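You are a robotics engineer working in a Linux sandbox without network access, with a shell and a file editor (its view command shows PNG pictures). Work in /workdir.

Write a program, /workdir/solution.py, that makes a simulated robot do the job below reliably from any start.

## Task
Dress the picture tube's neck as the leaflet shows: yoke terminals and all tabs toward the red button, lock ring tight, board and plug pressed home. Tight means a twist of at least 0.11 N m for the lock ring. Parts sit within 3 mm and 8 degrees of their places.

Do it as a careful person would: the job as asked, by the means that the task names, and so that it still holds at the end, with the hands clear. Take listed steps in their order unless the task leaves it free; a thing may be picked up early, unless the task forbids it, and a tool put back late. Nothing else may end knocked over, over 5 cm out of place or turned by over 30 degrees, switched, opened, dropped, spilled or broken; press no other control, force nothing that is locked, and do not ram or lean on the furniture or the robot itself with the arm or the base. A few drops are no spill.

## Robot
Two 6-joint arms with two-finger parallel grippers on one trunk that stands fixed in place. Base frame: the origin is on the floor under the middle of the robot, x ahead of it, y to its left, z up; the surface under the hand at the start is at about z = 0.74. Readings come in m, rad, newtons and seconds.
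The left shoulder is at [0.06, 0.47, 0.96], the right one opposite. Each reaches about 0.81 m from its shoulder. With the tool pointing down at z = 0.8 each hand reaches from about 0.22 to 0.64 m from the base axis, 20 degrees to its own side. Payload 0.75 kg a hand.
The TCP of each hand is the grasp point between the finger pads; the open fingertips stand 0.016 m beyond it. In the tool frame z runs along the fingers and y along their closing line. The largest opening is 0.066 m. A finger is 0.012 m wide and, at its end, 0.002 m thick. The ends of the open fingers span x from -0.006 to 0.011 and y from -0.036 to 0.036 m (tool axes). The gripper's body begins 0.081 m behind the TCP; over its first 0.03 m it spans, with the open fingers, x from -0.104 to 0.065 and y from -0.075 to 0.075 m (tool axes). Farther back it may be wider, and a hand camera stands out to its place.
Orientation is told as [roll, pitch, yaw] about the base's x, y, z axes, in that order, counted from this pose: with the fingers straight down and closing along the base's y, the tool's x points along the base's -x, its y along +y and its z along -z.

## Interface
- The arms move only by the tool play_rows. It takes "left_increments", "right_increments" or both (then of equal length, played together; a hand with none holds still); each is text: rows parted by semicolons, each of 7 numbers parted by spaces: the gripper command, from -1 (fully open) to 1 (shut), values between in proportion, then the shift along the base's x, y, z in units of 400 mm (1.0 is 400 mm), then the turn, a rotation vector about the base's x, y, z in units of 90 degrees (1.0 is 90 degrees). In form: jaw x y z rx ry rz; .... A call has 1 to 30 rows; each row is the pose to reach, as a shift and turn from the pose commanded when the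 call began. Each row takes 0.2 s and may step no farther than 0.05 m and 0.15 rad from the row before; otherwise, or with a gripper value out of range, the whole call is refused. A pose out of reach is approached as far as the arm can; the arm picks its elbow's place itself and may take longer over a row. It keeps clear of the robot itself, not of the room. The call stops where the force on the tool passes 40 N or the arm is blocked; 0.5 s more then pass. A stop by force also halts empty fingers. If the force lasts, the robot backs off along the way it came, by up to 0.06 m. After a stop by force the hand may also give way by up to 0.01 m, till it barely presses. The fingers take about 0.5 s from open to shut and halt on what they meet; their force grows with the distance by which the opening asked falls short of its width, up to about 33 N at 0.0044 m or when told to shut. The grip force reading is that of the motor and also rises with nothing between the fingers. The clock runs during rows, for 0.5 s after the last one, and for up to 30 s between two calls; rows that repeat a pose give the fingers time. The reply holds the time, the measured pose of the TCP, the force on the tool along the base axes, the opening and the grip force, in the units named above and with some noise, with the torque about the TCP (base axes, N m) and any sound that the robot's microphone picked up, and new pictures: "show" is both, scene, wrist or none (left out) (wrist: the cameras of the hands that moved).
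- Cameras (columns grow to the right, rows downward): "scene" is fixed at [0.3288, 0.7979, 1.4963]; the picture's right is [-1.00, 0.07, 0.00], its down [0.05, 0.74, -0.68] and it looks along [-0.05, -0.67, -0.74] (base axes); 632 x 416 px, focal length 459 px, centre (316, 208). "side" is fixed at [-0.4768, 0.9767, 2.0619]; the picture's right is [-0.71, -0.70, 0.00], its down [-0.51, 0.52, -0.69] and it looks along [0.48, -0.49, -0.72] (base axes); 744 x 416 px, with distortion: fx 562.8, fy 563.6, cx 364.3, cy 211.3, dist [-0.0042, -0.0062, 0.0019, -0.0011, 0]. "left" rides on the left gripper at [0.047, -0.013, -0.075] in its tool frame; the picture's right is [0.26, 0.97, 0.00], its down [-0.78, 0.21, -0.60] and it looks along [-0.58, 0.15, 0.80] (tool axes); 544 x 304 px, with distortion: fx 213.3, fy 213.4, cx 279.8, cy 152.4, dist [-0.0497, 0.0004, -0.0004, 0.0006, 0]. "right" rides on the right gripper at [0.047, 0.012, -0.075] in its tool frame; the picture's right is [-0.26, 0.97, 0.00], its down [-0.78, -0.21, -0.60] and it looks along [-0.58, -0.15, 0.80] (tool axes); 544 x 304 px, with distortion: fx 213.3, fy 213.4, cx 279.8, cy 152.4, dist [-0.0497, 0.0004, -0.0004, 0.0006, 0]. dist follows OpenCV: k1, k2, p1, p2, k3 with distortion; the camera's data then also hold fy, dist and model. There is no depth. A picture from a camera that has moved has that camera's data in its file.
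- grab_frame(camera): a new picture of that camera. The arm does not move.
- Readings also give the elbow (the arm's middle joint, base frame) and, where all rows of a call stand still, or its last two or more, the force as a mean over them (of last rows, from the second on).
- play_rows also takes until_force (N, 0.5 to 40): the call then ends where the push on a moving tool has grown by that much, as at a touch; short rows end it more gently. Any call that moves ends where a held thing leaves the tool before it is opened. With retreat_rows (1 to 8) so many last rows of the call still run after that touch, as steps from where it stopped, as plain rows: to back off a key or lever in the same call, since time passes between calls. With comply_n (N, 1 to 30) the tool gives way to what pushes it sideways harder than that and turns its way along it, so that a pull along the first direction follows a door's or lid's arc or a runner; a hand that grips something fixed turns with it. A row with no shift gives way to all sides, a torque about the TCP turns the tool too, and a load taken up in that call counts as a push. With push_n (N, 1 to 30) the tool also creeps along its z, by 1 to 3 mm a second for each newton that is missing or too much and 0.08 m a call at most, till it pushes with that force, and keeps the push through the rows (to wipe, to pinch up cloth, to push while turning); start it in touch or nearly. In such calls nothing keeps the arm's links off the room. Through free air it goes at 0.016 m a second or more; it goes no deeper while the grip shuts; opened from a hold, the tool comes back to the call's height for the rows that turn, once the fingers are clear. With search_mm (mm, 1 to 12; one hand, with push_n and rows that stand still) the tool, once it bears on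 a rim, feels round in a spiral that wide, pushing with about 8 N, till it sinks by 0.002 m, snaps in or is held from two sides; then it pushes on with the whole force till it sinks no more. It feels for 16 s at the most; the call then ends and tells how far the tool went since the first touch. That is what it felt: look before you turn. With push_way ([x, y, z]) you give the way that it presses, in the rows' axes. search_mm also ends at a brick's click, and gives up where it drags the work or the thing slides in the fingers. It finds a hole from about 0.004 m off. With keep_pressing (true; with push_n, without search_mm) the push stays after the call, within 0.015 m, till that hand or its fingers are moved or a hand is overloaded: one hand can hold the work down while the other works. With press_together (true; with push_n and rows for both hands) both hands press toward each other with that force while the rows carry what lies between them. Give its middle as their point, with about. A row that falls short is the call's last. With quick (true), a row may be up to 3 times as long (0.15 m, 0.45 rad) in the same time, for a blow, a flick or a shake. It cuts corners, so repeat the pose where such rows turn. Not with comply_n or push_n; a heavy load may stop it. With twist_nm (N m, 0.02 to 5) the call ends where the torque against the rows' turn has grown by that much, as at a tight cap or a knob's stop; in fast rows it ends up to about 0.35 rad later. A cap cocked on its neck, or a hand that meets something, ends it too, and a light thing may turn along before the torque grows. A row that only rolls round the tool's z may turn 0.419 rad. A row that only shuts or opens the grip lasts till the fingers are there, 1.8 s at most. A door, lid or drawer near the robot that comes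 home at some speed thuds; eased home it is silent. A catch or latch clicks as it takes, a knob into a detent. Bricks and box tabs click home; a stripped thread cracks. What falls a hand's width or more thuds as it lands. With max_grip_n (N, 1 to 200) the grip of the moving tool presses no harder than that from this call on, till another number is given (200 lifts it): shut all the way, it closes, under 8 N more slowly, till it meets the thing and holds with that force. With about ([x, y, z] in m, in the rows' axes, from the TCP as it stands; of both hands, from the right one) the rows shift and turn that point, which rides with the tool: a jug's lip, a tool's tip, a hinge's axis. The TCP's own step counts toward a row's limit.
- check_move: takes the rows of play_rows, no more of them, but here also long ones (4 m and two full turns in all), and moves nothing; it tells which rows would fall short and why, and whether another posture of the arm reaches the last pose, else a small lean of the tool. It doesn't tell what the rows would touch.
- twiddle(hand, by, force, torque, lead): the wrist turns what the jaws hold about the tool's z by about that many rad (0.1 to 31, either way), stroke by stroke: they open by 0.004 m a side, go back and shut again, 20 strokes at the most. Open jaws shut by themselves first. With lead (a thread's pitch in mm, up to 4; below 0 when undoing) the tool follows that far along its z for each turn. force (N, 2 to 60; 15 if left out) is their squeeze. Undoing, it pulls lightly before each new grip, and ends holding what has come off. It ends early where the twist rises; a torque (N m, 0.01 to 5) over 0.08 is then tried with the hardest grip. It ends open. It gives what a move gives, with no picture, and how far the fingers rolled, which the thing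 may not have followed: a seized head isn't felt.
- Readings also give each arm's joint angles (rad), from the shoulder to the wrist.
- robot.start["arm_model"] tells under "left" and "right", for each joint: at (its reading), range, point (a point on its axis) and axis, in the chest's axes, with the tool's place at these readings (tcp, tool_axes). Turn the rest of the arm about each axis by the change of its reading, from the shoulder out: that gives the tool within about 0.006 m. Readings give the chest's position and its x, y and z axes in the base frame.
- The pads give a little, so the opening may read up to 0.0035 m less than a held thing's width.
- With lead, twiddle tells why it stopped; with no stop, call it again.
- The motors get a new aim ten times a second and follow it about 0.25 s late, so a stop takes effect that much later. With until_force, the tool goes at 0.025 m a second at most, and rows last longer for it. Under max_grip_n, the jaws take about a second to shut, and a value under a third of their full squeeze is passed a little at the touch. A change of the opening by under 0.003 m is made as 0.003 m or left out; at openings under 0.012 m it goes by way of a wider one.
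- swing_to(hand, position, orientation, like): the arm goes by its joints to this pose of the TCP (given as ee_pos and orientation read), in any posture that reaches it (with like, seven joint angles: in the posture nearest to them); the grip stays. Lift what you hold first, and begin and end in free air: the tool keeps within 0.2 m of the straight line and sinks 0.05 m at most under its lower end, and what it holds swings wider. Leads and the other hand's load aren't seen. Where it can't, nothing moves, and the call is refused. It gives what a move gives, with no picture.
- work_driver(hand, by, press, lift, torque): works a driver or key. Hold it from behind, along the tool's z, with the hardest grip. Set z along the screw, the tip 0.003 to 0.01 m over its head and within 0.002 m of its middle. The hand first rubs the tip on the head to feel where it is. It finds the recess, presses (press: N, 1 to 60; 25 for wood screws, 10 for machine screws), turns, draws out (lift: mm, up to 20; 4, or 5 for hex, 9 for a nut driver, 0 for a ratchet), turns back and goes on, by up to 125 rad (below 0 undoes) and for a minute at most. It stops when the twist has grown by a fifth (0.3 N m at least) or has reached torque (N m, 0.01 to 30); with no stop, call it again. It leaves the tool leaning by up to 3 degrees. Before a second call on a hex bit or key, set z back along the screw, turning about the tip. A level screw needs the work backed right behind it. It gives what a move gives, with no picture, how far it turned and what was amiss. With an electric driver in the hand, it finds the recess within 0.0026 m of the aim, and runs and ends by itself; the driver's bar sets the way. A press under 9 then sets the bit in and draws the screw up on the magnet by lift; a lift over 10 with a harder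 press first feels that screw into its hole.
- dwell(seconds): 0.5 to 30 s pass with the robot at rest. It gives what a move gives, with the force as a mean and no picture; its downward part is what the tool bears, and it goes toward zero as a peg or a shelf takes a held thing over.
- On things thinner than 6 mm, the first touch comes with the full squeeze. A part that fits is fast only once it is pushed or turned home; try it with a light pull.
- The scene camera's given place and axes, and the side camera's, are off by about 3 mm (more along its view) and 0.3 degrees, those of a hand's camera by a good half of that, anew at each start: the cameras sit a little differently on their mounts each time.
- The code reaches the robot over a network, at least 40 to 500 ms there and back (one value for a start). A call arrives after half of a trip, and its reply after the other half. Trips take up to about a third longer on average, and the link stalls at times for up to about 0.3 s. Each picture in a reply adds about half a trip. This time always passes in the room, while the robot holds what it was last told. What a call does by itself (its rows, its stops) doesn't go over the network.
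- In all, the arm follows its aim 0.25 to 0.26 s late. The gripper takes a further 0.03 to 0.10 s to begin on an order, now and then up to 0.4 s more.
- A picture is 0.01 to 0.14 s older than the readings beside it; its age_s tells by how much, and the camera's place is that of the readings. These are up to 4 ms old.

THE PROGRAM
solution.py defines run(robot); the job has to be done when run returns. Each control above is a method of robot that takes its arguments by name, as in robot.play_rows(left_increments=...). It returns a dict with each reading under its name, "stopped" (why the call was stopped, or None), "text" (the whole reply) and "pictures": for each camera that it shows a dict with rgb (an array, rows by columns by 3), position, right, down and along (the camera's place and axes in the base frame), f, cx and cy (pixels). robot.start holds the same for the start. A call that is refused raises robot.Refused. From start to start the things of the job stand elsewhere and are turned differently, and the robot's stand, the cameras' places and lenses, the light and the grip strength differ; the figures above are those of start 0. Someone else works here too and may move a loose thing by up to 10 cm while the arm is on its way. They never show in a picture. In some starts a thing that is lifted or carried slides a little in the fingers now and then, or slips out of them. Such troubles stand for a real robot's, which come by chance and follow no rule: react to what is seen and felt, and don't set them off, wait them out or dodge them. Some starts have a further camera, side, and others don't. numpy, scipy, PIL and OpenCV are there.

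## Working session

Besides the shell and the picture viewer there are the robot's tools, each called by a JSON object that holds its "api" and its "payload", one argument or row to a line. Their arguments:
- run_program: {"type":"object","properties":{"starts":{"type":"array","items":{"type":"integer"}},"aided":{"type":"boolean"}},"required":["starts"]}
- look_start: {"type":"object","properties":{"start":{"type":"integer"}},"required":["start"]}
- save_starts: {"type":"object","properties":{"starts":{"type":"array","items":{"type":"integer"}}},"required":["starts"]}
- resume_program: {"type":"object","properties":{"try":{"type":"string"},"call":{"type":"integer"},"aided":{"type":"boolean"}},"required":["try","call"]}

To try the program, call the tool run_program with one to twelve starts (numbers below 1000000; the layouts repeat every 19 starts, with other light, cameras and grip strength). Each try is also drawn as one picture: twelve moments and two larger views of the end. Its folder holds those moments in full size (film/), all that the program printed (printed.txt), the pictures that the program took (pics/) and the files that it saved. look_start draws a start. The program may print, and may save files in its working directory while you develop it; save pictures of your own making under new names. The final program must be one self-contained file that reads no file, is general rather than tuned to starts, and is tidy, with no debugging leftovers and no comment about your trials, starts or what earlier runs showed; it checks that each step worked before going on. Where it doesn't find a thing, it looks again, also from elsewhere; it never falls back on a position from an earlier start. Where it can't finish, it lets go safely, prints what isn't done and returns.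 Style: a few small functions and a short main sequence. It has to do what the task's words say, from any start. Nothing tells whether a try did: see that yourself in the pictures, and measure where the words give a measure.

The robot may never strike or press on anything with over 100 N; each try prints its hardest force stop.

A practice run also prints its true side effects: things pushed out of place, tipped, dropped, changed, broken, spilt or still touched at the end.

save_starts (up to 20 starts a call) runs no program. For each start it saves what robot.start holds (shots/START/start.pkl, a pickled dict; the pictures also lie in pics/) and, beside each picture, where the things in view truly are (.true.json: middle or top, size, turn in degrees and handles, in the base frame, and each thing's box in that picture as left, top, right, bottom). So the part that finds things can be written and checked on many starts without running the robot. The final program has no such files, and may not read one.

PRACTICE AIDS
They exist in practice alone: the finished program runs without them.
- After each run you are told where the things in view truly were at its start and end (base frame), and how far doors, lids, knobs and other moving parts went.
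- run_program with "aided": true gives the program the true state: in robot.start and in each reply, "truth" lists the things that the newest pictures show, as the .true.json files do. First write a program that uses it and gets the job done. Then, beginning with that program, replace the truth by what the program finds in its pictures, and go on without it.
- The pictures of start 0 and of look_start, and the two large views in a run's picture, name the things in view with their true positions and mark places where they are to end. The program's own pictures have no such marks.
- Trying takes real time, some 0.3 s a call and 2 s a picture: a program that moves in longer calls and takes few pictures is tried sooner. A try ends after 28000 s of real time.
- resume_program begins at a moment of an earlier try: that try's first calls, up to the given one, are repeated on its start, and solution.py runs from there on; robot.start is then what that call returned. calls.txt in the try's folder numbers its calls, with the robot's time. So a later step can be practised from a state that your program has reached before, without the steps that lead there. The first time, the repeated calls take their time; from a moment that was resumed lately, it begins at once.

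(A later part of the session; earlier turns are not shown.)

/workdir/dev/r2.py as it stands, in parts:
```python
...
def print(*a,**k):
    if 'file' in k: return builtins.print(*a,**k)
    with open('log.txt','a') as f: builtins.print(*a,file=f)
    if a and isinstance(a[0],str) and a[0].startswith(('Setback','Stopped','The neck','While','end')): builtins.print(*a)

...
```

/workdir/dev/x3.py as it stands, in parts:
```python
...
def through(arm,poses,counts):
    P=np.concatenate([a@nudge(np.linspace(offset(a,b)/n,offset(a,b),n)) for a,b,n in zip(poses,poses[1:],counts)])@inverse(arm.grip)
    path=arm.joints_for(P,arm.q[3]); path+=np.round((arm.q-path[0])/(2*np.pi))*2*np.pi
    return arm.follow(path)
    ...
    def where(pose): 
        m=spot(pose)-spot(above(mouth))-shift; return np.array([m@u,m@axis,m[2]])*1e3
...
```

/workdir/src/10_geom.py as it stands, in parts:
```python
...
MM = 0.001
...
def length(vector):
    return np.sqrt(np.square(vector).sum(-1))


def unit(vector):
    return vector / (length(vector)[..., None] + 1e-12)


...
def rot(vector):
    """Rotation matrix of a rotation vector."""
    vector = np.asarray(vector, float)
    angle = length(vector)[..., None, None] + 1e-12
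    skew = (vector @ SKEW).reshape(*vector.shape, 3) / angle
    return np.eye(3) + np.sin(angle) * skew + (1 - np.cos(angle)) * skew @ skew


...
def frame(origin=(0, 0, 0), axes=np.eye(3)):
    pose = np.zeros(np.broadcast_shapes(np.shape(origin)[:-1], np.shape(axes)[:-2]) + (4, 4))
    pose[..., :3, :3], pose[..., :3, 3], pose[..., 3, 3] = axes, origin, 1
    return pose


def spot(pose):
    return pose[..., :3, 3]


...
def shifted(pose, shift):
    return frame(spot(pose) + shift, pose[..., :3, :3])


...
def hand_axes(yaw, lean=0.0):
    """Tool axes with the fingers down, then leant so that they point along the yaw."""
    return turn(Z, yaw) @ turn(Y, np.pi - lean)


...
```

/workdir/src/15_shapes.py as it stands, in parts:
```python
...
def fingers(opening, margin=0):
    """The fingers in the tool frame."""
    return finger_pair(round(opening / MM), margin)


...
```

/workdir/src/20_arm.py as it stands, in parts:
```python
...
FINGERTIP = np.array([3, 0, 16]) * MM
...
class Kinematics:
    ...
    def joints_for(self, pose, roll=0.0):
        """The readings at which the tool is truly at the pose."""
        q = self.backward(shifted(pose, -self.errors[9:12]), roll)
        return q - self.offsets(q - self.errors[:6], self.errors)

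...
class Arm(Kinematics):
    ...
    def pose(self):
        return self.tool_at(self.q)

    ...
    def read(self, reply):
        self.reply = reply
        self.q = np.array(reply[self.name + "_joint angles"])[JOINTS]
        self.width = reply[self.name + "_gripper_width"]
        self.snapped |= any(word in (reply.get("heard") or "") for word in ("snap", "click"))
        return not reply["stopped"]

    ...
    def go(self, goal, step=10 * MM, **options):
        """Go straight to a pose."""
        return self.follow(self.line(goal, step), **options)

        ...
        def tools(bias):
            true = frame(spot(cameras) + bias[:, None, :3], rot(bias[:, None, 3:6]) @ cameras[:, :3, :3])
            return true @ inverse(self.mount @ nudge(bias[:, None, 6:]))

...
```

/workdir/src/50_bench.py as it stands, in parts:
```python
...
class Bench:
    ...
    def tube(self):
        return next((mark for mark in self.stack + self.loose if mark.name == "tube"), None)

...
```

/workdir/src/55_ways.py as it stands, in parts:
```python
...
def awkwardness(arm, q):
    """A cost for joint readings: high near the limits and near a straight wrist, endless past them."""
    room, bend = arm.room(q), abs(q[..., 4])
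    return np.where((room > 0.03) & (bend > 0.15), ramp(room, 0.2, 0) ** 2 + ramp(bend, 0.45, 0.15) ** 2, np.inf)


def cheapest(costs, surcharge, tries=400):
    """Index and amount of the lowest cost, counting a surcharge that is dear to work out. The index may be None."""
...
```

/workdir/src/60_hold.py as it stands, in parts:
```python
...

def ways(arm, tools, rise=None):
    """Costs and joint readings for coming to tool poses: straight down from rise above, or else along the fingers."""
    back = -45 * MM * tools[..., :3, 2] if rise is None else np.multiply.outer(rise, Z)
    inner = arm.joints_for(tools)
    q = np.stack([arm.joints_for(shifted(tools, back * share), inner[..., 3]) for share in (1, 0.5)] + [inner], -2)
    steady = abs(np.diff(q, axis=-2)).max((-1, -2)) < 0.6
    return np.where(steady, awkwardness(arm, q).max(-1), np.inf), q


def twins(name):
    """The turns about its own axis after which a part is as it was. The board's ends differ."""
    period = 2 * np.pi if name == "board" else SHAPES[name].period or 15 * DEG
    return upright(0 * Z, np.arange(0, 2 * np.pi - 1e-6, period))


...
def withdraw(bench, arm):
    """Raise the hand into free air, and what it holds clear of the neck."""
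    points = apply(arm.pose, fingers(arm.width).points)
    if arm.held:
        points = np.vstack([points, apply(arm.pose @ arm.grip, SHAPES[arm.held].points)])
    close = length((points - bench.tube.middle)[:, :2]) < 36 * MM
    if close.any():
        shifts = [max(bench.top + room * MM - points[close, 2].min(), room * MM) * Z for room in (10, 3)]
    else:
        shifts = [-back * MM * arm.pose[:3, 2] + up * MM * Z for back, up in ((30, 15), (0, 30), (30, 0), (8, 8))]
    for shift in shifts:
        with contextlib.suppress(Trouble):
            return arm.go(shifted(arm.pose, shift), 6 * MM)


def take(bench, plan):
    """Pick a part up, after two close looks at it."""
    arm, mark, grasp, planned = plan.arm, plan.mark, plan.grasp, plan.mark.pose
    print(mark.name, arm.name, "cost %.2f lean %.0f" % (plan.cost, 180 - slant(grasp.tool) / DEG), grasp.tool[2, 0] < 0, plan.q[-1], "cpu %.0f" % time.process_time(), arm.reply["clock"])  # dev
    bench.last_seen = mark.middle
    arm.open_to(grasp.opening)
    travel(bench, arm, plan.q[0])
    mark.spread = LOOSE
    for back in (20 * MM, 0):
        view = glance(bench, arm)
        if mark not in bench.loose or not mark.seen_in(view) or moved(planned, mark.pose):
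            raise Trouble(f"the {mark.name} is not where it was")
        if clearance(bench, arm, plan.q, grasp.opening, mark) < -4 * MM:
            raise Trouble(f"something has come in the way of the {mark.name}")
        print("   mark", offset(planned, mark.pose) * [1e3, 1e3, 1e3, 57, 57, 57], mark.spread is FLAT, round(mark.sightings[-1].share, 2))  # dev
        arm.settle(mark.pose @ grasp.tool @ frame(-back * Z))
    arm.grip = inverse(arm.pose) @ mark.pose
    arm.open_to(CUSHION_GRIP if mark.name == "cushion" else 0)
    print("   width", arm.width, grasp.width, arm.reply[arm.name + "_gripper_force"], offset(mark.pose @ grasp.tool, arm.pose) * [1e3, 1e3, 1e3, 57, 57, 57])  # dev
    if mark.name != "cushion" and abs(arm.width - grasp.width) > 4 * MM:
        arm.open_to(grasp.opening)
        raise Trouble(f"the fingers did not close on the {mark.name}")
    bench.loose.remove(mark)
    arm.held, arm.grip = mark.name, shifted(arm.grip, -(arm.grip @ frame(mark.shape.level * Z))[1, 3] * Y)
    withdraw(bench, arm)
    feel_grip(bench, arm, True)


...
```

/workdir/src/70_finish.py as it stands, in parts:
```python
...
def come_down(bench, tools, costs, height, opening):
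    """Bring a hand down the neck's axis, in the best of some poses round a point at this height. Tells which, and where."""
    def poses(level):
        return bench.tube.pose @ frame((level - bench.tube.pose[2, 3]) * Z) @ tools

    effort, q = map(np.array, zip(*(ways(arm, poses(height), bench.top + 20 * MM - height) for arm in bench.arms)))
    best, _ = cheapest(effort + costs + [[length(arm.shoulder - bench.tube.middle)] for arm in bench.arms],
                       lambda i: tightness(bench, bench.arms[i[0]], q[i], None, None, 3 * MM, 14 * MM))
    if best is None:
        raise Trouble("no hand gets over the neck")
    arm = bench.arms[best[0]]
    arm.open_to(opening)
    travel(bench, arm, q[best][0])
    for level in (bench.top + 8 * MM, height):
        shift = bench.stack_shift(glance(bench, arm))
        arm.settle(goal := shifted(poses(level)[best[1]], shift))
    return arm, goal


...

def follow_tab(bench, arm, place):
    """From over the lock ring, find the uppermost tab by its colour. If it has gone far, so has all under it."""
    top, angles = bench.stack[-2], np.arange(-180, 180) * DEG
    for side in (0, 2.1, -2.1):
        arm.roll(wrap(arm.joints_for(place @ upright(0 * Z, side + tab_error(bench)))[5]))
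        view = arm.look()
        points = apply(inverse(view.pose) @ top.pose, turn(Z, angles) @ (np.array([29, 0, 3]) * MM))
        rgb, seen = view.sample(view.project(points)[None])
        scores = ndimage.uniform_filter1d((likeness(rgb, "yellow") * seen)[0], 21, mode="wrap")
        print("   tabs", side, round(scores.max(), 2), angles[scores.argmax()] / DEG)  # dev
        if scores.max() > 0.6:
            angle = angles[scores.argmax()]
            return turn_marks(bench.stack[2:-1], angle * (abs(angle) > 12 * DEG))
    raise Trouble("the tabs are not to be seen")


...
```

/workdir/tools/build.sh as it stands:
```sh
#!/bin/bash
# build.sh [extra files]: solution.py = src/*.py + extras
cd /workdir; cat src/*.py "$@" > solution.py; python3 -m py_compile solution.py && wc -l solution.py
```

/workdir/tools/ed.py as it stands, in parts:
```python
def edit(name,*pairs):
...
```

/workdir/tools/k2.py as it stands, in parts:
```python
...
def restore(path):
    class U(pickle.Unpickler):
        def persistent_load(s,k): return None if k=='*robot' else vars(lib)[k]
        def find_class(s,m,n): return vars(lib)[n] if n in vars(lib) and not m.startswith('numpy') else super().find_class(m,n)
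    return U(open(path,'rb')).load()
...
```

```bash
cd /workdir; grep -n -A12 "checkpoint.*lock ring" runs/051_start104/log.txt | tail -40; echo; grep -A60 "checkpoint.*lock ring" runs/051_start103/log.txt | cut -c1-260
```

```text
160:== checkpoint 504 lock ring cpu 121
161-lock ring right cost 0.10 lean 8 True [ 1.08  0.69  1.57  0.16  0.93 -1.95] cpu 123 1087.1
162-   mark [-0.04  0.07 -0.1   0.38 -0.11  0.  ] True 0.99
163-   mark [-0.05 -0.02  0.04  0.01 -0.02  0.  ] True 0.88
164-   width 0.0397 0.041 33.5 [ 0.8  -0.62 -1.13  0.18  0.18 -0.11]
165-   grip [0.96] 1 0.96 [ 0.63  0.23 -0.71 -0.38  1.2   0.35] 0.0397
166-   grip [0.78 0.75] 2 0.75 [ 0. -0.  0.  0. -0.  0.] 0.0397
167-   miss [-0.64 -0.45 -0.25 -0.02  0.07  0.21] shift [-0.   -0.16 -0.01]
168-   miss [ 1.24 -0.52  1.29  0.19 -0.23  0.33] shift [ 0.06  0.03 -0.56]
169-   miss [ 0.63 -0.9   0.53  0.06 -0.08 -0.13] shift [ 0.2  -0.01 -0.79]
170-   entered [-0.96 -0.58 -4.26 -0.38 -1.33  0.39] share 0.73 tipped 1.7 [-2.5, -1.3, -0.7]
171-   down [-0.28 -0.88  1.02 -0.13  0.3   0.2 ] -2.3 [0.3, 0.1, -0.2]
172-   seated [-0.48  0.21  0.79] tilt 2.3 spin 0.0 [0.56 0.63]

== checkpoint 495 lock ring cpu 126
lock ring right cost 0.00 lean 8 True [ 0.87  0.57  1.8  -0.23  0.66  1.23] cpu 126 969.7
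   mark [ 0.11 -0.03 -0.01 -0.39 -0.36  0.  ] True 0.95
   mark [ 0.05  0.11  0.03  0.   -0.02  0.  ] True 0.94
   width 0.0411 0.041 30.0 [ 0.73 -0.12  0.3   0.14  0.    0.17]
   grip [0.98] 1 0.98 [-0.09  0.18 -1.23 -0.08  0.66  0.05] 0.0411
   grip [0.78 0.8 ] 2 0.8 [ 0. -0.  0. -0. -0. -0.] 0.0411
   miss [ 0.41  0.68 -2.2   0.09 -0.18 -0.03] shift [ 0.06 -0.09  0.63]
   grip [0.78 0.8 ] 2 0.8 [ 0. -0.  0. -0. -0. -0.] 0.0411
   miss [ 0.65  0.83 -0.38 -0.03  0.13 -0.15] shift [-0.17 -0.12  0.6 ]
   miss [-1.16  0.09 -1.    0.05  0.17 -0.03] shift [ 0.45 -0.22  0.56]
   miss [-0.88 -0.29  1.54 -0.08  0.18  0.02] shift [ 0.28 -0.24 -0.04]
   miss [ 1.23  0.62 -0.29  0.05 -0.36  0.1 ] shift [-0.1  -0.   -0.03]
   entered [ -2.03   1.37 -10.87  -0.46   1.47   1.55] share 0.92 tipped 1.8 [-1.0, -4.6, -6.9]
   down [ 0.26  1.36  0.4   0.02 -0.16  0.05] -1.3 [6.3, 11.6, 1.7]
   seated [-0.63 -0.22 -4.02] tilt 1.1 spin 0.0 [0.59]
   seated [-0.27 -0.09  2.94] tilt 0.5 spin 0.0 [0.56]
   seated [-0.52  0.08 -2.88] tilt 1.7 spin 0.0 [0.61]
   seated [-0.31 -0.43 -0.81] tilt 1.7 spin 0.0 [0.61]
   stroke 166 True rolled 166 [4.2, 4.3, 14.0] [0.29, 0.08, 0.07] 0.0396 tip 898.0 [('defl', [0.372, -0.001, 0.867], -90.0, 0), ('lock', [0.375, 0.0, 0.903], 151.0, 0)]
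   stroke 166 True rolled 166 [5.1, 7.8, 17.4] [-0.17, 0.16, 0.12] 0.0407 tip 897.4 [('defl', [0.372, 0.0, 0.867], -90.0, 0), ('lock', [0.375, -0.001, 0.902], -16.0, 0)]
   stroke 166 True rolled 166 [5.0, 7.2, 14.2] [0.09, 0.12, 0.1] 0.0396 tip 899.3 [('defl', [0.373, -0.001, 0.867], -90.0, 0), ('lock', [0.375, -0.001, 0.901], 180.0, 0)]
   stroke 166 True rolled 166 [3.1, 4.0, 16.4] [0.12, 0.22, 0.1] 0.0407 tip 897.2 [('defl', [0.373, -0.001, 0.867], -90.0, 0), ('lock', [0.375, -0.001, 0.9], 14.0, 0)]
   stroke 166 True rolled 166 [-1.6, -1.2, 12.2] [0.19, 0.11, 0.12] 0.04 tip 896.1 [('defl', [0.372, -0.001, 0.867], -91.0, 0), ('lock', [0.375, -0.001, 0.899], -151.0, 0)]
   stroke 166 True rolled 166 [-3.8, -7.2, 11.9] [0.26, -0.1, 0.09] 0.0407 tip 897.6 [('defl', [0.373, 0.0, 0.867], -89.0, 0), ('lock', [0.375, 0.0, 0.898], 42.0, 0)]
  [651] STOP play_rows stopped in row 18 (right hand): the torque grew by the amount asked; the commanded pose is now the measured one
   stroke 166 False rolled 114 [-1.7, -1.6, 1.3] [-0.02, -0.03, -0.13] 0.04 tip 895.4 [('defl', [0.372, -0.001, 0.867], -89.0, 0), ('lock', [0.375, -0.001, 0.898], -70.0, 0)]
   stroke 7 True rolled 6 [-2.0, -3.6, 11.9] [0.14, 0.08, 0.16] 0.0403 tip 897.4 [('defl', [0.372, -0.001, 0.867], -88.0, 0), ('lock', [0.374, -0.001, 0.898], -73.0, 0)]
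   stroke 7 True rolled 6 [-3.1, -7.4, 13.1] [-0.01, -0.05, 0.35] 0.0407 tip 896.7 [('defl', [0.372, -0.001, 0.867], -90.0, 0), ('lock', [0.374, -0.001, 0.898], -76.0, 0)]
   tabs 0 0.95 -4.0
   tight -0.21935878400769493 -0.5389644475204219 [ -0.99  -0.19   0.12  -0.82  -0.16  -1.2   58.96  -0.34  -0.73 134.92] [17, 1, 2, 0, 0, 0, 0, 0, 0, 0, 0, 2] [('defl', [0.372, -0.001, 0.867], -90.0, 0)]
== checkpoint 687 board cpu 138
   pads [np.float64(1.51), np.float64(-0.46)]
   examined board [ 449.21 -178.84  749.34] slant 1 [np.float64(0.72), np.float64(0.78), np.float64(0.75)]
board right cost 0.00 lean 8 True [ 0.62  0.65  1.58  0.1   0.77 -1.08] cpu 153 1361.3
   mark [ 0.01  0.04 -0.07  0.06  0.05  0.04] True 0.73
   mark [ 0.13 -0.05 -1.11 -0.2  -0.71  0.04] True 0.68
   width 0.0115 0.012 30.2 [-0.23 -0.43 -0.54 -0.11 -0.11  0.53]
   grip [0.69 0.34 0.35 0.67 0.71] 5 0.71 [ 1.1   0.35 -0.89  0.08 -0.1  -0.64] 0.0115
   grip [0.74] 1 0.74 [ 0.8  -0.07 -0.42 -0.04  0.05  0.58] 0.0115
   miss [-0.22 -0.97 -1.21 -0.06 -0.2  -0.63] shift [-0.33 -0.83 -0.53]
   miss [-0.52 -0.67  1.56 -0.32  0.2   0.08] shift [-0.38 -0.95 -0.81]
   miss [-0.15  0.5   1.99  0.15 -0.06  0.2 ] shift [ 0.08 -0.44  0.06]
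   miss [-1.33 -0.69  0.97 -0.11  0.24  0.09] shift [-0.3  -0.78 -0.34]
   miss [-1.14 -1.87 -0.96 -0.4   0.26  0.03] shift [-0.36 -0.63 -0.36]
   entered [ 0.17 -0.94 -5.22  0.16  0.2  -0.6 ] share 0.78 tipped 0.6 [-2.3, -4.1, -1.6]
   down [ 0.67 -0.33 -0.63 -0.02 -0.1  -0.1 ] -18.1 [2.2, 4.2, 1.0]
   press 8 [-3.9, -6.4, 7.8] [ 0.5  -0.6  -0.04] False
   press 12 [2.4, 3.5, 15.2] [ 0.5  -0.6  -1.16] False
   press 16 [4.1, 6.7, 18.6] [ 0.31 -0.9  -0.76] False
  [743] text: heard: snap
   press 20 [3.1, 4.2, 19.7] [ 0.65 -0.41 -1.81] True
== checkpoint 749 plug cpu 157
plug right cost 0.35 lean 60 True [0.32 0.75 1.57 0.1  1.27 0.17] cpu 157 1463.9
   mark [-0.15  0.26 -0.37 -0.37 -3.4  -2.06] True 0.73
   mark [-0.03  0.3  -0.24 -0.05 -0.01 -0.01] True 0.89
   width 0.0189 0.02 29.6 [ 0.25 -0.18  0.28 -0.03  0.21  0.14]
   grip [0.88] 1 0.88 [-0.99 -0.26  2.14 -0.01 -0.48 -0.44] 0.0189
   grip [0.77] 1 0.77 [-0.4  -0.26  2.37 -0.09  0.   -0.19] 0.0189
   miss [ 0.08 -0.42 -1.07  0.11  0.4  -0.2 ] shift [-0.18 -0.17 -0.06]
   miss [ 0.08 -0.46  0.18 -0.05 -0.12  0.13] shift [-0. -0. -0.]
```

```bash
cd /workdir; grep -A75 "checkpoint.*lock ring" runs/051_start106/log.txt | cut -c1-260; cat tools/lib.py
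```

```text
== checkpoint 468 lock ring cpu 149
lock ring right cost 0.02 lean 16 True [ 0.88  0.7   1.57  0.3   0.99 -1.98] cpu 149 962.3
   shifted lock ring 42.6617883562833
Setback: the lock ring is not where it was.
   lost lock ring 0.0023692323849016845
   found lock ring 0.49 [ 345.48 -137.38  748.  ] 5.688765364073449e-16
lock ring right cost 0.05 lean 16 True [ 0.87  0.5   1.98 -0.1   0.42  0.11] cpu 153 989.5
   mark [-0.17 -0.09 -0.22 -0.16  0.    0.  ] True 0.94
   mark [-0.22 -0.09 -0.34 -0.11  0.11 -0.  ] True 0.86
   width 0.0396 0.041 27.6 [-1.1  -0.66 -0.94  0.19 -0.36 -0.09]
   grip [0.99] 1 0.99 [ 0.7   0.32 -1.11  0.23  0.7  -0.3 ] 0.0396
   grip [0.65 0.61 0.63 0.44 0.23 0.47] 36 0.61 [ 0.  0. -0. -0.  0. -0.] 0.0396
   miss [ 1.41  2.44  1.83  0.55 -0.27 -0.14] shift [-0.35 -0.72 -0.08]
   grip [0.6  0.56 0.59 0.44 0.28 0.45] 36 0.56 [ 0.  0. -0. -0.  0. -0.] 0.0396
   miss [ 0.5  -0.72 -0.38 -0.12 -0.06 -0.41] shift [-0.26 -0.66 -0.19]
   miss [-0.48 -0.08  0.74 -0.06  0.27 -0.28] shift [-0.11 -0.26  0.71]
   entered [ 0.69 -0.02 -7.63 -0.92  0.84 -0.09] share 0.89 tipped 1.2 [0.0, 1.7, -0.7]
   down [ 0.39 -0.48  2.36  0.15 -0.08 -0.17] -2.9 [-0.6, 0.2, 0.3]
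   seated [-0.31 -0.57 -3.99] tilt 1.5 spin 0.0 [0.67]
   seated [ 0.14 -0.21 -0.07] tilt 0.4 spin 0.0 [0.55]
   stroke 166 True rolled 166 [-1.8, 2.4, 9.7] [-0.32, -0.22, 0.08] 0.0405 tip 895.8 [('defl', [0.322, 0.05, 0.867], -90.0, 0), ('lock', [0.325, 0.05, 0.903], 0.0, 0)]
   stroke 166 True rolled 166 [-2.6, 3.0, 12.5] [-0.07, -0.19, 0.08] 0.0398 tip 897.7 [('defl', [0.322, 0.051, 0.867], -90.0, 0), ('lock', [0.325, 0.051, 0.902], -167.0, 0)]
   stroke 166 True rolled 166 [2.8, -4.5, 15.8] [0.14, -0.06, 0.07] 0.0407 tip 897.2 [('defl', [0.322, 0.051, 0.867], -90.0, 0), ('lock', [0.324, 0.051, 0.901], 28.0, 0)]
   stroke 166 True rolled 166 [1.1, -2.8, 15.5] [0.27, 0.04, 0.08] 0.0396 tip 898.1 [('defl', [0.322, 0.05, 0.867], -91.0, 0), ('lock', [0.324, 0.05, 0.9], -138.0, 0)]
   stroke 166 True rolled 166 [-1.6, 0.7, 10.8] [-0.26, -0.14, 0.11] 0.0409 tip 898.3 [('defl', [0.322, 0.05, 0.867], -91.0, 0), ('lock', [0.324, 0.05, 0.899], 56.0, 0)]
   stroke 166 True rolled 166 [0.3, -1.7, 14.6] [0.25, 0.02, 0.04] 0.0396 tip 897.8 [('defl', [0.322, 0.05, 0.867], -91.0, 0), ('lock', [0.325, 0.05, 0.898], -110.0, 0)]
  [620] STOP play_rows stopped in row 15 (left hand): the torque grew by the amount asked; the commanded pose is now the measured one
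   stroke 166 False rolled 91 [2.0, -3.3, 1.4] [0.2, 0.04, -0.16] 0.0409 tip 896.6 [('defl', [0.322, 0.05, 0.867], -91.0, 0), ('lock', [0.325, 0.05, 0.898], 158.0, 0)]
   stroke 7 True rolled 6 [2.2, -5.6, 17.0] [0.17, 0.16, 0.3] 0.0398 tip 898.3 [('defl', [0.322, 0.05, 0.867], -92.0, 0), ('lock', [0.325, 0.05, 0.898], 152.0, 0)]
   tabs 0 1.0 -7.0
   tight -0.1308004574475108 3.2854573181183917 [  2.36   2.78   3.09   2.73   4.3    3.97 -12.02   2.28   2.33 179.77] [17, 3, 2, 0, 0, 0, 0, 0, 0, 0, 0, 2] [('defl', [0.322, 0.05, 0.867], -92.0, 0)]
   stroke -5 True rolled -5 [1.4, -0.6, 5.8] [-0.05, 0.07, -0.2] 0.0398 tip 899.3 [('defl', [0.322, 0.05, 0.867], -88.0, 0), ('lock', [0.325, 0.05, 0.898], 157.0, 0)]
   tabs 0 1.0 -3.0
   tight 0.3591880474252962 -0.6569149760750276 [ -1.44  -1.16  -0.85  -1.21   0.36   0.03 -15.96  -1.67  -1.61 179.73] [17, 3, 2, 0, 0, 0, 0, 0, 0, 0, 0, 4] [('defl', [0.322, 0.051, 0.867], -88.0, 0)]
== checkpoint 674 board cpu 171
   pads [np.float64(-0.36), np.float64(1.38)]
   examined board [ 409.45 -125.27  748.66] slant 1 [np.float64(0.71), np.float64(0.75), np.float64(0.71)]
board right cost 0.02 lean 16 True [ 0.7   0.63  1.65  0.26  0.74 -1.11] cpu 186 1402.7
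   mark [-0.09  0.01  0.06 -0.18 -0.01 -0.03] True 0.69
   mark [ 0.38  0.07 -0.55 -0.7  -0.65  0.06] True 0.71
   width 0.0114 0.012 28.1 [-0.32 -0.15 -0.65  0.   -0.13  0.15]
   grip [0.67 0.32 0.41 0.66 0.7 ] 5 0.7 [-0.21 -0.22 -1.61 -0.35  0.08  0.71] 0.0114
   grip [0.64 0.35 0.42 0.68 0.62] 5 0.68 [ 0.29  0.16  0.26  0.07  0.29 -0.38] 0.0114
   miss [ 0.23 -1.45 -0.11  0.42  0.22  0.08] shift [-0.53 -1.16 -0.14]
   miss [-0.48 -2.39  2.15 -0.24 -0.03  0.02] shift [-0.36 -0.8  -0.77]
   miss [-0.02 -0.85 -0.98  0.01 -0.07 -0.06] shift [-0.43 -1.17 -0.99]
   entered [-0.05 -2.22 -5.69 -0.34  0.1   0.06] share 0.63 tipped 0.2 [0.1, 0.4, -1.3]
   down [ 0.75 -0.79 -0.02 -0.47  0.15 -0.09] -17.2 [1.7, 3.1, -2.1]
   press 8 [5.3, 7.4, 14.7] [-0.27  0.12 -1.49] False
   press 12 [-1.8, -4.2, 10.9] [ 0.78 -0.41 -1.49] False
   press 16 [0.7, 1.5, 16.0] [ 0.12 -0.03 -1.37] False
  [713] text: heard: snap
   press 20 [-2.0, -3.3, 15.0] [ 0.33  0.29 -1.86] True
== checkpoint 719 plug cpu 189
plug right cost 0.35 lean 60 False [ 0.33  0.42  2.26  0.66  0.83 -2.56] cpu 189 1479.6
   mark [ 0.07 -0.06  0.05 -0.08 -0.84  0.56] True 0.93
   mark [ 0.06 -0.06  0.1   0.19  0.    0.07] True 0.95
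   width 0.0189 0.02 27.9 [-0.73  0.68  0.11 -0.24 -0.2  -0.04]
   grip [0.55 0.   0.   0.52 0.5 ] 5 0.55 [-0.38 -0.   -0.14  0.    0.   -0.01] 0.0189
   grip [0.67 0.   0.   0.95] 4 0.95 [-0.94  0.    2.25 -0.02 -0.32  0.14] 0.0189
   miss [-0.51  0.28 -1.36 -0.1   0.62  0.34] shift [-0.05  0.33 -0.12]
   miss [ 0.45 -0.67  0.09  0.07  0.2  -0.19] shift [ 0.07  0.49 -0.38]
  [739] STOP play_rows stopped in row 3 (right hand): it sank and bears again, or is held from two sides; the commanded pose is now the measured one
  [739] text: the right tool went since the first touch: [-0.0001, -0.0004, -0.0064]
  [739] text: heard: snap
   entered [-0.45 -0.4  -8.93  1.19 -1.34  0.54] share 1.0 tipped 0.2 [0.6, 0.2, -1.3]
The neck is dressed.
end cpu 193 clock 1390 calls 751 wall 1206
import sys,pickle,json,glob,time,os
os.environ['OMP_NUM_THREADS']=os.environ['OPENBLAS_NUM_THREADS']='1'
for _f in sorted(glob.glob('/workdir/'+os.environ.get('SRC','src')+'/*.py')): exec(compile(open(_f).read(),_f,'exec'))
from PIL import Image
cv2.setNumThreads(1)
np.set_printoptions(precision=2,suppress=True,linewidth=220)
def truth(s):
    d={}
    for f in glob.glob(f'/workdir/shots/{s%19}/pics/*.true.json'):
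        for t in json.load(open(f))['things']: d[t['name'],tuple(t['centre'])]=t
    return list(d.values())
RINGS={(-.09,.16):'cushion',(-.09,.24):'red ring',(-.09,.315):'blue ring',(-.005,.315):'spacer',(-.09,-.16):'spacer',(-.09,-.235):'blue ring',(-.09,-.31):'yellow ring',(-.005,-.235):'yellow ring',(-.005,-.31):'red ring'}
def true_poses(s):
    T=truth(s); g=lambda n:[t for t in T if t['name']==n][0]
    tb=np.array(g('picture tube')['centre']); out=[('tube',upright([*tb[:2],MAT],np.pi))]
    for k,n in RINGS.items(): out.append((n,upright([*(tb[:2]+k),.756],0 if k in((-.09,.24),(-.09,-.31)) else np.pi)))
    for n,m in(('lock ring','lock ring'),('board','neck board'),('yoke','deflection yoke')):
        t=g(m); P=upright([*t['centre'][:2],MAT],(t['yaw']-90)*DEG)
        out.append((n,P@frame([-.0025,0,0]) if n=='yoke' else P))
    return out
def overlay(view,items,size=300,zoom=None):
    """items: (shape, pose in camera, others); crop round the first"""
    c=view.project(apply(items[0][1],items[0][0].points)); lo,hi=c.min(0),c.max(0); mid=(lo+hi)/2; half=zoom or max((hi-lo).max()*.62,14); k=size/2/half
    M=np.array([[-k,0,size/2+k*mid[0]],[0,-k,size/2+k*mid[1]]])
    im=(255*np.clip(view.image[...,:3]/235,0,1)**.75)*(0.55+.45*view.image[...,3:])+(1-view.image[...,3:])*[0,0,40]
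    im=cv2.warpAffine(im.astype(np.uint8),M,(size,size),flags=cv2.INTER_CUBIC)
    for shape,pose,others in items:
        pts,_,_,px,n,a,b=expected_edges(view,shape,pose,others)
        if len(pts)==0: continue
        sh,ok=find_edges(view,px,n,a,b,2)
        for p,q,o in zip(px,px+n*sh[:,None],ok):
            cv2.circle(im,tuple((M@[*p,1]*4).astype(int)),4,(0,255,255) if o else (255,0,255),-1,cv2.LINE_AA,2)
            if o: cv2.line(im,tuple((M@[*p,1]*4).astype(int)),tuple((M@[*q,1]*4).astype(int)),(255,255,0),1,cv2.LINE_AA,2)
    return im
def label(im,text):
    for i,t in enumerate(text.split('\n')): cv2.putText(im,t,(2,12+13*i),0,.42,(0,255,0),1,cv2.LINE_AA)
    return im
def sheet(ims,cols=5,name='/workdir/v/a.png'):
    ims=list(ims)+[ims[0]*0]*(-len(ims)%cols)
    Image.fromarray(np.vstack([np.hstack(ims[i:i+cols]) for i in range(0,len(ims),cols)])).save(name)
def records(d):
    out=[]
    with open(f'/workdir/runs/{d}/rec.pkl','rb') as f:
        while True:
            try: n,k,r=pickle.load(f)
            except (EOFError,pickle.UnpicklingError): return out
            out.append((n,k,r))
def decoded(r): return {**r,'pictures':{c:{**p,'rgb':cv2.imdecode(p['rgb'],1)} for c,p in r['pictures'].items()}}
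class Replay:
    class Refused(Exception): pass
    class End(Exception): pass
    def __init__(s,d): s.R=records(d); s.start=decoded(s.R[0][2]); s.n=0
    def __getattr__(s,name):
        def call(**k):
            s.n+=1
            if s.n>=len(s.R) or s.R[s.n][0]!=name: raise s.End(f'call {s.n} {name}')
            if isinstance(s.R[s.n][2],str): raise s.Refused(s.R[s.n][2])
            return decoded(s.R[s.n][2])
        return call
def compare(bench,s):
    TP=true_poses(s); t=[x for x in truth(s) if 'plug' in x['name']][0]; TP.append(('plug',upright(t['centre'],t['yaw']*DEG)))
    shift=spot(bench.tube.pose)-spot(TP[0][1]) if bench.tube else 0*Z; print(' tube shift',shift*1e3,'missing',bench.missing()); 
    T=bench.tube.pose@inverse(TP[0][1]) if bench.tube else np.eye(4)
    for m in bench.loose+bench.stack:
        P=min([T@P for n,P in TP if n==m.name],key=lambda P:length(spot(P)-spot(m.pose)))
        if m.name=='plug': o=np.r_[(spot(m.pose@frame(4*MM*Z))-spot(P))*1e3,slant(m.pose)/DEG-t['tilt'],m.pose[2,1]/DEG,wrap(np.arctan2(m.pose[1,1],m.pose[0,1])-t['yaw']*DEG,np.pi)/DEG]
        else: o=offset(P,m.pose)*[1e3,1e3,1e3,57,57,57]; o[5]=wrap(o[5],m.shape.period*57.3) if m.shape.period else 0
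        if length(o[:3])>1.5 or length(o[3:])>3 or len(m.sightings)<2 or os.environ.get('ALL'): print(f'   {m.name:12s} n={len(m.sightings)}',o.round(1),'flat' if m.spread is FLAT else 'loose')
exec(open('/workdir/dev/rec.py').read())
def replay_from(d,n):
    """bench of checkpoint n, with a robot that replays what followed"""
    r=Replay(d); first=int(open(f'/workdir/runs/{d}/first.txt').read()) if os.path.exists(f'/workdir/runs/{d}/first.txt') else 0
    r.n=n-first; src=d
    if n==first and first: src=open(f'/workdir/runs/{d}/from.txt').read()
    return restore(f'/workdir/runs/{src}/cp_{n}.pkl',r)
np.set_printoptions(precision=2,suppress=True,linewidth=220)
```

```bash
cd /workdir/tools; cat > r1.py <<'E'
from lib import *
for d in sorted(glob.glob('/workdir/runs/0[45]*')):
    cps=sorted(glob.glob(d+'/cp_*.pkl'),key=lambda f:int(f.split('_')[-1][:-4]))
    if not cps: continue
    try: b=restore(cps[-1],None)
    except Exception as e: continue
    if not b.stack: continue
    out=[]
    for a in b.arms:
        for h in (.899,.954):
            P=frame([*b.tube.pose[:2,3],h-(.748-b.tube.pose[2,3])],hand_axes(np.pi))@frame(-FINGERTIP*Z)
            w=spot(P)-a.errors[9:12]-a.hand*P[:3,2]-a.shoulder
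            q=a.joints_for(P)
            out+=[length(w)*1e3,q[2]-a.crank]
    print(d[-13:],spot(b.tube.pose)*1e3,np.array(out), b.arms[0].errors[9:12]*1e3,b.arms[1].errors[9:12]*1e3)
print(a.upper,a.fore,a.hand,a.crank,a.limits)
E
python3 r1.py
```

```text
s/041_start19 [430.67 148.14 748.03] [512.62   1.14 532.     1.01 741.13  -0.   754.69  -0.  ] [ 4.24  0.63 -1.78] [-6.44 -0.29 -2.12]
s/041_start21 [369.73 101.39 748.08] [503.64   1.17 522.99   1.05 668.31  -0.   683.17  -0.  ] [ 2.52 -0.01  1.68] [ 0.56 -0.3  -0.45]
s/041_start23 [373.33 200.23 748.02] [440.93   1.51 463.36   1.4  758.14  -0.01 771.47  -0.01] [ 3.1   1.47 -2.1 ] [-2.43 -0.72 -2.99]
s/041_start26 [371.53 149.74 748.07] [473.3    1.35 494.2    1.24 709.87  -0.   723.59  -0.  ] [-0.39 -0.47 -1.66] [ 2.84 -1.36  3.53]
s/041_start28 [377.14   2.83 748.11] [587.18   0.49 604.03   0.15 586.71   0.5  603.28   0.18] [-4.71 -0.96 -0.07] [4.27 0.33 3.04]
s/041_start29 [376.94  -5.25 748.1 ] [593.35   0.41 609.96   0.01 583.37   0.54 600.3    0.26] [0.06 2.12 0.76] [-0.79  0.61  0.23]
s/041_start33 [425.88 147.9  748.04] [512.71   1.12 532.13   0.99 737.95  -0.   751.35  -0.  ] [ 2.21  3.35 -2.17] [-3.11 -2.28  0.73]
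s/041_start37 [372.93  -4.43 748.05] [588.14   0.49 604.82   0.12 583.81   0.54 600.51   0.27] [7.65 4.25 1.35] [-9.    3.22  2.48]
ns/043_start4 [374.06 199.93 747.95] [443.27   1.5  466.1    1.39 757.86  -0.01 771.12  -0.01] [ 2.53  0.83 -6.45] [-2.51 -0.66 -1.97]
ns/044_start1 [429.87 100.46 747.96] [549.91   0.87 567.88   0.71 694.94  -0.   709.14  -0.  ] [-7.51 -0.66 -0.52] [3.94 0.23 0.85]
ns/044_start4 [375.52 198.19 748.03] [442.8    1.5  465.33   1.39 756.73  -0.01 769.94  -0.01] [ 4.27  0.28 -3.61] [-0.98 -1.4  -0.86]
ns/044_start7 [372.11 152.06 747.82] [472.09   1.35 492.88   1.24 710.94   0.   724.82   0.  ] [-1.34 -0.78 -0.35] [2.9  0.54 0.73]
ns/047_start0 [429.63 145.44 748.31] [511.72   1.13 531.27   1.   739.45   0.01 752.99   0.01] [ 5.2  -1.68 -2.78] [-5.98 -2.02 -1.03]
s/047_start10 [374.01  -1.91 748.04] [591.59   0.44 608.5    0.   585.03   0.52 601.88   0.22] [-1.75  3.15 -2.12] [-1.57  0.61  0.57]
s/047_start12 [379.9  -96.88 748.16] [667.12  -0.   681.97  -0.   515.26   1.12 534.48   0.99] [ 0.18 -2.03  0.55] [-1.57  1.94 -0.78]
s/047_start14 [428.37 146.66 748.07] [512.16   1.13 531.41   1.   735.31   0.   748.72   0.  ] [ 4.76  2.46 -0.46] [-0.34 -0.58  1.42]
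ns/047_start5 [377.49  -0.05 748.04] [583.23   0.54 599.92   0.27 589.33   0.47 605.89   0.  ] [ 2.99 -2.88  2.71] [ 0.03 -2.48  2.23]
ns/047_start6 [371.72  -3.96 747.98] [588.47   0.49 605.14   0.1  582.73   0.56 599.68   0.29] [-0.19  0.85  1.14] [ 2.28 -3.02 -0.26]
/048_start100 [373.94   1.56 747.8 ] [582.72   0.54 599.42   0.28 589.4    0.47 605.84   0.02] [ 0.11 -1.68  2.51] [-3.41 -1.42  3.27]
/048_start101 [370.26  -1.13 748.33] [587.68   0.49 604.59   0.13 581.85   0.56 598.85   0.3 ] [-0.87  2.5  -0.83] [1.75 0.27 0.03]
/048_start103 [369.87   0.68 748.03] [587.54   0.49 604.38   0.14 583.8    0.55 600.94   0.26] [-4.53  2.2  -0.38] [ 5.02 -1.58 -2.6 ]
/048_start104 [377.05   2.38 748.13] [588.48   0.48 605.42   0.08 587.74   0.49 604.65   0.13] [-5.67 -1.12 -1.65] [ 4.07 -0.01 -1.01]
/048_start105 [376.5   -2.71 748.05] [592.13   0.43 609.03   0.   584.3    0.53 601.07   0.25] [ 0.44  2.6  -2.11] [0.48 0.27 1.69]
/048_start107 [379.42 -97.66 747.94] [667.16  -0.   681.9   -0.   515.57   1.12 534.88   0.99] [-0.51 -2.43  1.55] [-2.43  1.55 -2.06]
/049_start100 [376.32   2.14 748.11] [582.54   0.54 599.16   0.28 590.23   0.46 606.94   0.  ] [ 2.11 -1.3   3.69] [-1.22 -0.7   0.39]
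/049_start105 [376.54  -2.98 748.08] [591.81   0.44 608.77   0.   583.97   0.53 600.72   0.25] [ 0.64  1.84 -2.67] [ 1.12 -0.07  2.  ]
/049_start110 [428.57 102.29 748.1 ] [541.75   0.94 560.15   0.79 697.89   0.   712.12   0.  ] [-0.21 -3.14 -1.98] [-1.38  1.17 -0.06]
/050_start107 [378.78 -97.11 747.96] [667.26  -0.   682.01  -0.   515.9    1.11 535.22   0.98] [-1.38 -1.91  1.44] [-3.3   1.95 -2.26]
/051_start103 [369.65   2.43 747.91] [587.33   0.49 604.15   0.15 583.93   0.54 600.89   0.26] [-4.26  4.16 -0.13] [ 4.49 -0.44 -0.74]
/051_start104 [374.86   1.6  747.95] [588.43   0.48 605.19   0.1  587.17   0.5  604.13   0.15] [-6.76 -0.55  0.15] [ 3.18 -0.8  -1.6 ]
/051_start106 [326.61  54.74 747.66] [516.48   1.09 535.38   0.97 607.86   0.01 624.09   0.01] [ 0.14 -0.14  1.11] [0.05 0.76 0.1 ]
0.30585426268077415 0.29997028186138713 0.19965219758369804 0.1961552507292771 [[-3.05 -1.82  0.03 -3.05 -1.83 -3.05]
 [ 3.05  1.22  3.11  3.05  2.2   3.05]]
```

```bash
cd /workdir; cat > /tmp/e.py <<'E'
exec(open('/workdir/tools/ed.py').read())
edit('60_hold',
(('def ways(arm, tools','def twins('),'''def through(arm, *stops):
    """Costs and joint readings for going by way of these tool poses."""
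    last = arm.joints_for(stops[-1])
    q = np.stack([arm.joints_for(stop, last[..., 3]) for stop in stops[:-1]] + [last], -2)
    steady = abs(np.diff(q, axis=-2)).max((-1, -2)) < 0.6
    return np.where(steady, awkwardness(arm, q).max(-1), np.inf), q


def ways(arm, tools, rise=None):
    """The same for coming to tool poses: straight down from rise above, or else along the fingers."""
    back = -45 * MM * tools[..., :3, 2] if rise is None else np.multiply.outer(rise, Z)
    return through(arm, shifted(tools, back), shifted(tools, back / 2), tools)


def raised(arm, tools, rise):
    """Tool poses with the fingertips raised. They lean back as well, so that the wrist gets no farther from the shoulder."""
    tips = spot(tools @ frame(FINGERTIP))
    return frame(tips + rise * Z, rot(2 * rise * unit(np.cross(Z, arm.shoulder - tips)))) @ frame(-tips) @ tools


'''),
(('    if close.any():\n        shifts','def take('),'''    if close.any():
        rise = max(bench.top - points[close, 2].min(), 0) + 10 * MM
        goals = [shifted(arm.pose, rise * Z), shifted(arm.pose, (rise - 7 * MM) * Z), raised(arm, arm.pose, rise)]
    else:
        goals = [shifted(arm.pose, (up * Z - back * arm.pose[:3, 2]) * MM) for back, up in ((30, 15), (0, 30), (30, 0), (8, 8))]
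    for goal in goals:
        with contextlib.suppress(Trouble):
            return arm.go(goal, 6 * MM)


'''))
edit('70_finish',
(('    def poses(level):','    best, _ = cheapest(effort'),'''    def poses(arm, level):
        return raised(arm, bench.tube.pose @ frame((height - bench.tube.pose[2, 3]) * Z) @ tools, level - height)

    levels = (bench.top + 20 * MM, bench.top + 8 * MM, height)
    effort, q = map(np.array, zip(*(through(arm, *(poses(arm, level) for level in levels)) for arm in bench.arms)))
'''),
('    for level in (bench.top + 8 * MM, height):','    for level in levels[1:]:'),
('shifted(poses(level)[best[1]], shift)','shifted(poses(arm, level)[best[1]], shift)'),
('''        follow_tab(bench, arm, place)
        withdraw(bench, arm)''','''        follow_tab(bench, arm, place)
        arm.go(raised(arm, arm.pose, bench.top - seat + 3 * MM), 6 * MM)'''))
E
python3 /tmp/e.py; sed -n '/^def come_down/,/^def stroke/p' src/70_finish.py; cat tools/ed.py; grep -n "checkpoint" runs/051_start104/log.txt | tail -2; grep -A22 "checkpoint.*cushion" runs/051_start10[346]/log.txt | cut -c14-200
```

```text
def come_down(bench, tools, costs, height, opening):
    """Bring a hand down the neck's axis, in the best of some poses round a point at this height. Tells which, and where."""
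    def poses(arm, level):
        return raised(arm, bench.tube.pose @ frame((height - bench.tube.pose[2, 3]) * Z) @ tools, level - height)

    levels = (bench.top + 20 * MM, bench.top + 8 * MM, height)
    effort, q = map(np.array, zip(*(through(arm, *(poses(arm, level) for level in levels)) for arm in bench.arms)))
    best, _ = cheapest(effort + costs + [[length(arm.shoulder - bench.tube.middle)] for arm in bench.arms],
                       lambda i: tightness(bench, bench.arms[i[0]], q[i], None, None, 3 * MM, 14 * MM))
    if best is None:
        raise Trouble("no hand gets over the neck")
    arm = bench.arms[best[0]]
    arm.open_to(opening)
    travel(bench, arm, q[best][0])
    for level in levels[1:]:
        shift = bench.stack_shift(glance(bench, arm))
        arm.settle(goal := shifted(poses(arm, level)[best[1]], shift))
    return arm, goal


def stroke(arm, place, angle, newtons, **options):
def edit(name,*pairs):
    p=f'/workdir/src/{name}.py'; s=open(p).read()
    for a,b in pairs:
        if isinstance(a,tuple):
            i=s.index(a[0]); j=s.index(a[1],i) if a[1] else len(s); s=s[:i]+b+s[j:]
        else:
            assert a in s,a; s=s.replace(a,b)
    open(p,'w').write(s)
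141:== checkpoint 431 yellow ring cpu 116
160:== checkpoint 504 lock ring cpu 121
t103/log.txt:== checkpoint 61 cushion cpu 64
t103/log.txt-cushion left cost 1.61 lean 8 True [ 0.91  0.54  1.87  0.08  0.85 -2.59] cpu 70 102.3
t103/log.txt-   mark [-0.18 -0.03 -0.71  0.21  0.05  0.  ] True 0.63
t103/log.txt-   mark [-0.06 -0.1   0.07 -0.02  0.05  0.  ] True 0.63
t103/log.txt-   width 0.0474 0.055 1.8 [-0.58  0.2  -0.29 -0.05  0.12  0.13]
t103/log.txt-   cushion [0.66] [-0.  -1.2  0.   0.  -0.  -0. ]
t103/log.txt-   cushion [0.39] [ 3.61  1.2   0.   -0.    0.    0.  ]
t103/log.txt-   miss [-1.6   0.83  0.31  0.33  0.13 -0.1 ] shift [-0.11  0.77 -0.15]
t103/log.txt-   cushion [0.38] [ 2.4  1.2  0.   0.  -0.  -0. ]
t103/log.txt-   miss [-0.69 -0.25  1.75  0.13  0.49 -0.19] shift [-0.1   0.37 -0.18]
t103/log.txt-   cushion [0.35] [ 2.41  1.2   0.    0.   -0.   -0.  ]
t103/log.txt-   miss [-0.44 -0.19  0.81 -0.06  0.12 -0.2 ] shift [-0.02  0.46 -0.21]
t103/log.txt-   down [-0.97  0.6  -0.61  0.15  0.12 -0.05] 4.6 [1.1, -1.2, 0.0]
t103/log.txt-   shoulder 61 0.0
t103/log.txt-== checkpoint 99 yoke cpu 80
t103/log.txt-yoke left cost 0.02 lean 16 True [ 0.71  0.33  1.98  0.    0.56 -0.12] cpu 81 229.9
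t103/log.txt-   mark [-0.21  0.39 -1.41  0.49 -0.11 -0.48] True 0.86
t103/log.txt-   mark [ 0.04  0.07 -1.46  0.02 -0.34 -0.75] True 0.82
t103/log.txt-   width 0.0289 0.03 29.9 [-0.3  -0.54  0.1  -0.07  0.11  0.19]
t103/log.txt-   grip [0.82] 1 0.82 [ 0.98 -0.11 -0.04 -0.25 -0.37  0.34] 0.0289
t103/log.txt-   grip [0.83 0.39] 2 0.83 [ 1.43  0.04  2.33  0.02 -0.12  0.23] 0.0289
t103/log.txt-   miss [ 0.06  3.03 -2.59  0.08  0.13 -0.06] shift [-0.36  3.42 -0.53]
t103/log.txt-   grip [0.85 0.84] 2 0.84 [ 0. -0.  0. -0.  0.  0.] 0.0289

t104/log.txt:== checkpoint 60 cushion cpu 63
t104/log.txt-cushion left cost 1.68 lean 8 True [ 0.98  0.46  2.03 -0.18  0.61  1.2 ] cpu 67 109.6
t104/log.txt-   mark [-0.04  0.09 -0.86  0.2  -0.67 -0.  ] True 0.67
t104/log.txt-   mark [ 0.02 -0.07  0.09 -0.02  0.01 -0.  ] True 0.76
t104/log.txt-   width 0.0473 0.055 1.9 [-0.76 -0.16  0.11  0.04 -0.18  0.14]
t104/log.txt-   cushion [0.68] [ 1.2  1.2  0.  -0.  -0.  -0. ]
t104/log.txt-   cushion [0.37] [-3.6 -2.4 -0.  -0.   0.   0. ]
t104/log.txt-   miss [ 1.08  0.09 -0.79  0.07 -0.15  0.07] shift [ 0.01  0.46 -0.07]
t104/log.txt-   down [-0.73  0.77 -0.26  0.1   0.1  -0.17] 5.1 [3.1, -3.9, -0.9]
t104/log.txt-   shoulder 62 0.0
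t104/log.txt-== checkpoint 94 yoke cpu 73
t104/log.txt-yoke left cost 0.02 lean 16 True [ 0.81  0.62  1.46 -0.09  1.34  2.81] cpu 75 236.3
t104/log.txt-   mark [ 0.05 -0.14  0.16 -0.01 -0.29  0.64] True 0.88
t104/log.txt-   mark [-0.11 -0.34 -0.02 -0.02  0.    1.08] True 0.91
t104/log.txt-   width 0.0287 0.03 33.2 [-0.03  0.07  0.28 -0.19 -0.15  0.04]
t104/log.txt-   grip [0.91] 1 0.91 [ 0.7   0.15 -1.3  -0.32 -0.63 -0.58] 0.0287
t104/log.txt-   grip [0.78 0.7 ] 2 0.7 [ 0. -0.  0. -0.  0.  0.] 0.0287
t104/log.txt-   miss [ 1.12 -2.08 -0.09 -0.51 -0.23  0.17] shift [-0. -0. -0.]
t104/log.txt-   grip [0.75 0.7 ] 2 0.7 [ 0. -0.  0. -0.  0.  0.] 0.0287
t104/log.txt-   miss [ 1.96 -2.27 -0.21 -0.49 -0.38  0.22] shift [-0. -0. -0.]
t104/log.txt-   grip [0.75 0.67] 2 0.67 [ 0. -0.  0. -0.  0.  0.] 0.0287
t104/log.txt-   miss [-0.24  0.92 -0.47  0.15  0.07  0.2 ] shift [-0. -0. -0.]
t104/log.txt-   miss [ 0.83  0.36  0.06 -0.07 -0.13 -0.03] shift [-0. -0. -0.]

t106/log.txt:== checkpoint 60 cushion cpu 61
t106/log.txt-cushion left cost 1.29 lean 40 True [ 0.77  0.68  1.79  0.36  1.31 -2.82] cpu 69 151.2
t106/log.txt-   mark [ 0.1  -0.17  0.54 -0.55  0.4  -0.  ] True 0.7
t106/log.txt-   mark [ 0.12 -0.22  0.14 -0.02  0.06 -0.  ] True 0.6
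t106/log.txt-   width 0.0473 0.055 1.4 [ 0.01  0.05 -0.77 -0.02  0.09  0.16]
t106/log.txt-   cushion [0.41] [-1.46 -1.46  0.   -0.    0.   -0.  ]
t106/log.txt-   cushion [0.65] [ 2.92 -1.46 -0.    0.   -0.   -0.  ]
t106/log.txt-   miss [ 0.71 -0.8  -0.68 -0.16 -0.11 -0.05] shift [-0. -0. -0.]
t106/log.txt-   down [ 0.68  0.7  -0.09 -0.01 -0.14 -0.26] 4.5 [0.0, -2.2, -0.2]
t106/log.txt-   shoulder 60 0.0
t106/log.txt-== checkpoint 86 yoke cpu 79
t106/log.txt-yoke left cost 0.00 lean 8 True [ 0.52  0.25  2.08  0.12  0.92 -2.67] cpu 80 216.1
t106/log.txt-   mark [ 0.27  0.22  0.69  0.3  -0.37  0.07] True 0.8
t106/log.txt-   mark [ 0.04  0.03  0.03  0.04 -0.06  0.35] True 0.86
t106/log.txt-   width 0.0286 0.03 27.7 [-0.31 -0.93 -0.49  0.23 -0.02 -0.22]
t106/log.txt-   grip [0.9] 1 0.9 [ 0.59 -0.23 -0.65 -0.27 -1.54  1.14] 0.0286
t106/log.txt-   grip [0.89 0.86] 2 0.86 [ 0.  0.  0. -0. -0. -0.] 0.0286
t106/log.txt-   miss [ 1.87  0.47 -0.24 -0.2  -0.1  -0.23] shift [ 0.99  1.21 -0.3 ]
t106/log.txt-   grip [0.88 0.85] 2 0.85 [ 0.  0.  0. -0. -0. -0.] 0.0286
t106/log.txt-   miss [ 0.84 -1.53 -1.06 -0.23 -0.04  0.02] shift [ 1.01  1.21 -0.42]
t106/log.txt-   miss [ 0.35  0.4   0.73 -0.17  0.21  0.24] shift [ 0.83  0.77 -0.34]
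t106/log.txt-   entered [-1.92 -0.11 -5.76 -0.04  0.42  0.29] share 0.84 tipped 0.5 [-5.0, 6.7, -6.1]
t106/log.txt-   down [-1.4  -0.69  1.78 -0.13  0.17  0.15] -65.4 [-1.6, 1.4, 1.1]
```

```bash
cd /workdir; tools/build.sh dev/rec.py dev/r2.py
cd tools; cat > r2.py <<'E'
from lib import *
b=restore('/workdir/runs/051_start104/cp_504.pkl',None)
plumb = frame(0 * Z, hand_axes(np.pi)) @ frame(-FINGERTIP * Z)
for a in b.arms:
    P=[raised(a,b.tube.pose@frame(.151*Z)@plumb[None],r) for r in (.055,.043,0)]
    print(through(a,*P),[spot(p@frame(FINGERTIP*Z)) for p in P])
E
python3 r2.py
```

```text
2186 solution.py
(array([0.06]), array([[[0.96, 0.74, 0.74, 0.04, 1.58, 1.01],
        [0.96, 0.77, 0.73, 0.04, 1.59, 1.01],
        [0.96, 0.88, 0.66, 0.03, 1.63, 1.02]]])) [array([[0.38, 0.  , 0.95]]), array([[0.38, 0.  , 0.94]]), array([[0.38, 0.  , 0.9 ]])]
(array([0.04]), array([[[ 0.98,  0.74,  0.75, -0.01,  1.55,  0.93],
        [ 0.98,  0.76,  0.74, -0.01,  1.56,  0.93],
        [ 0.98,  0.87,  0.68, -0.01,  1.6 ,  0.93]]])) [array([[0.38, 0.  , 0.95]]), array([[0.38, 0.  , 0.94]]), array([[0.38, 0.  , 0.9 ]])]
```

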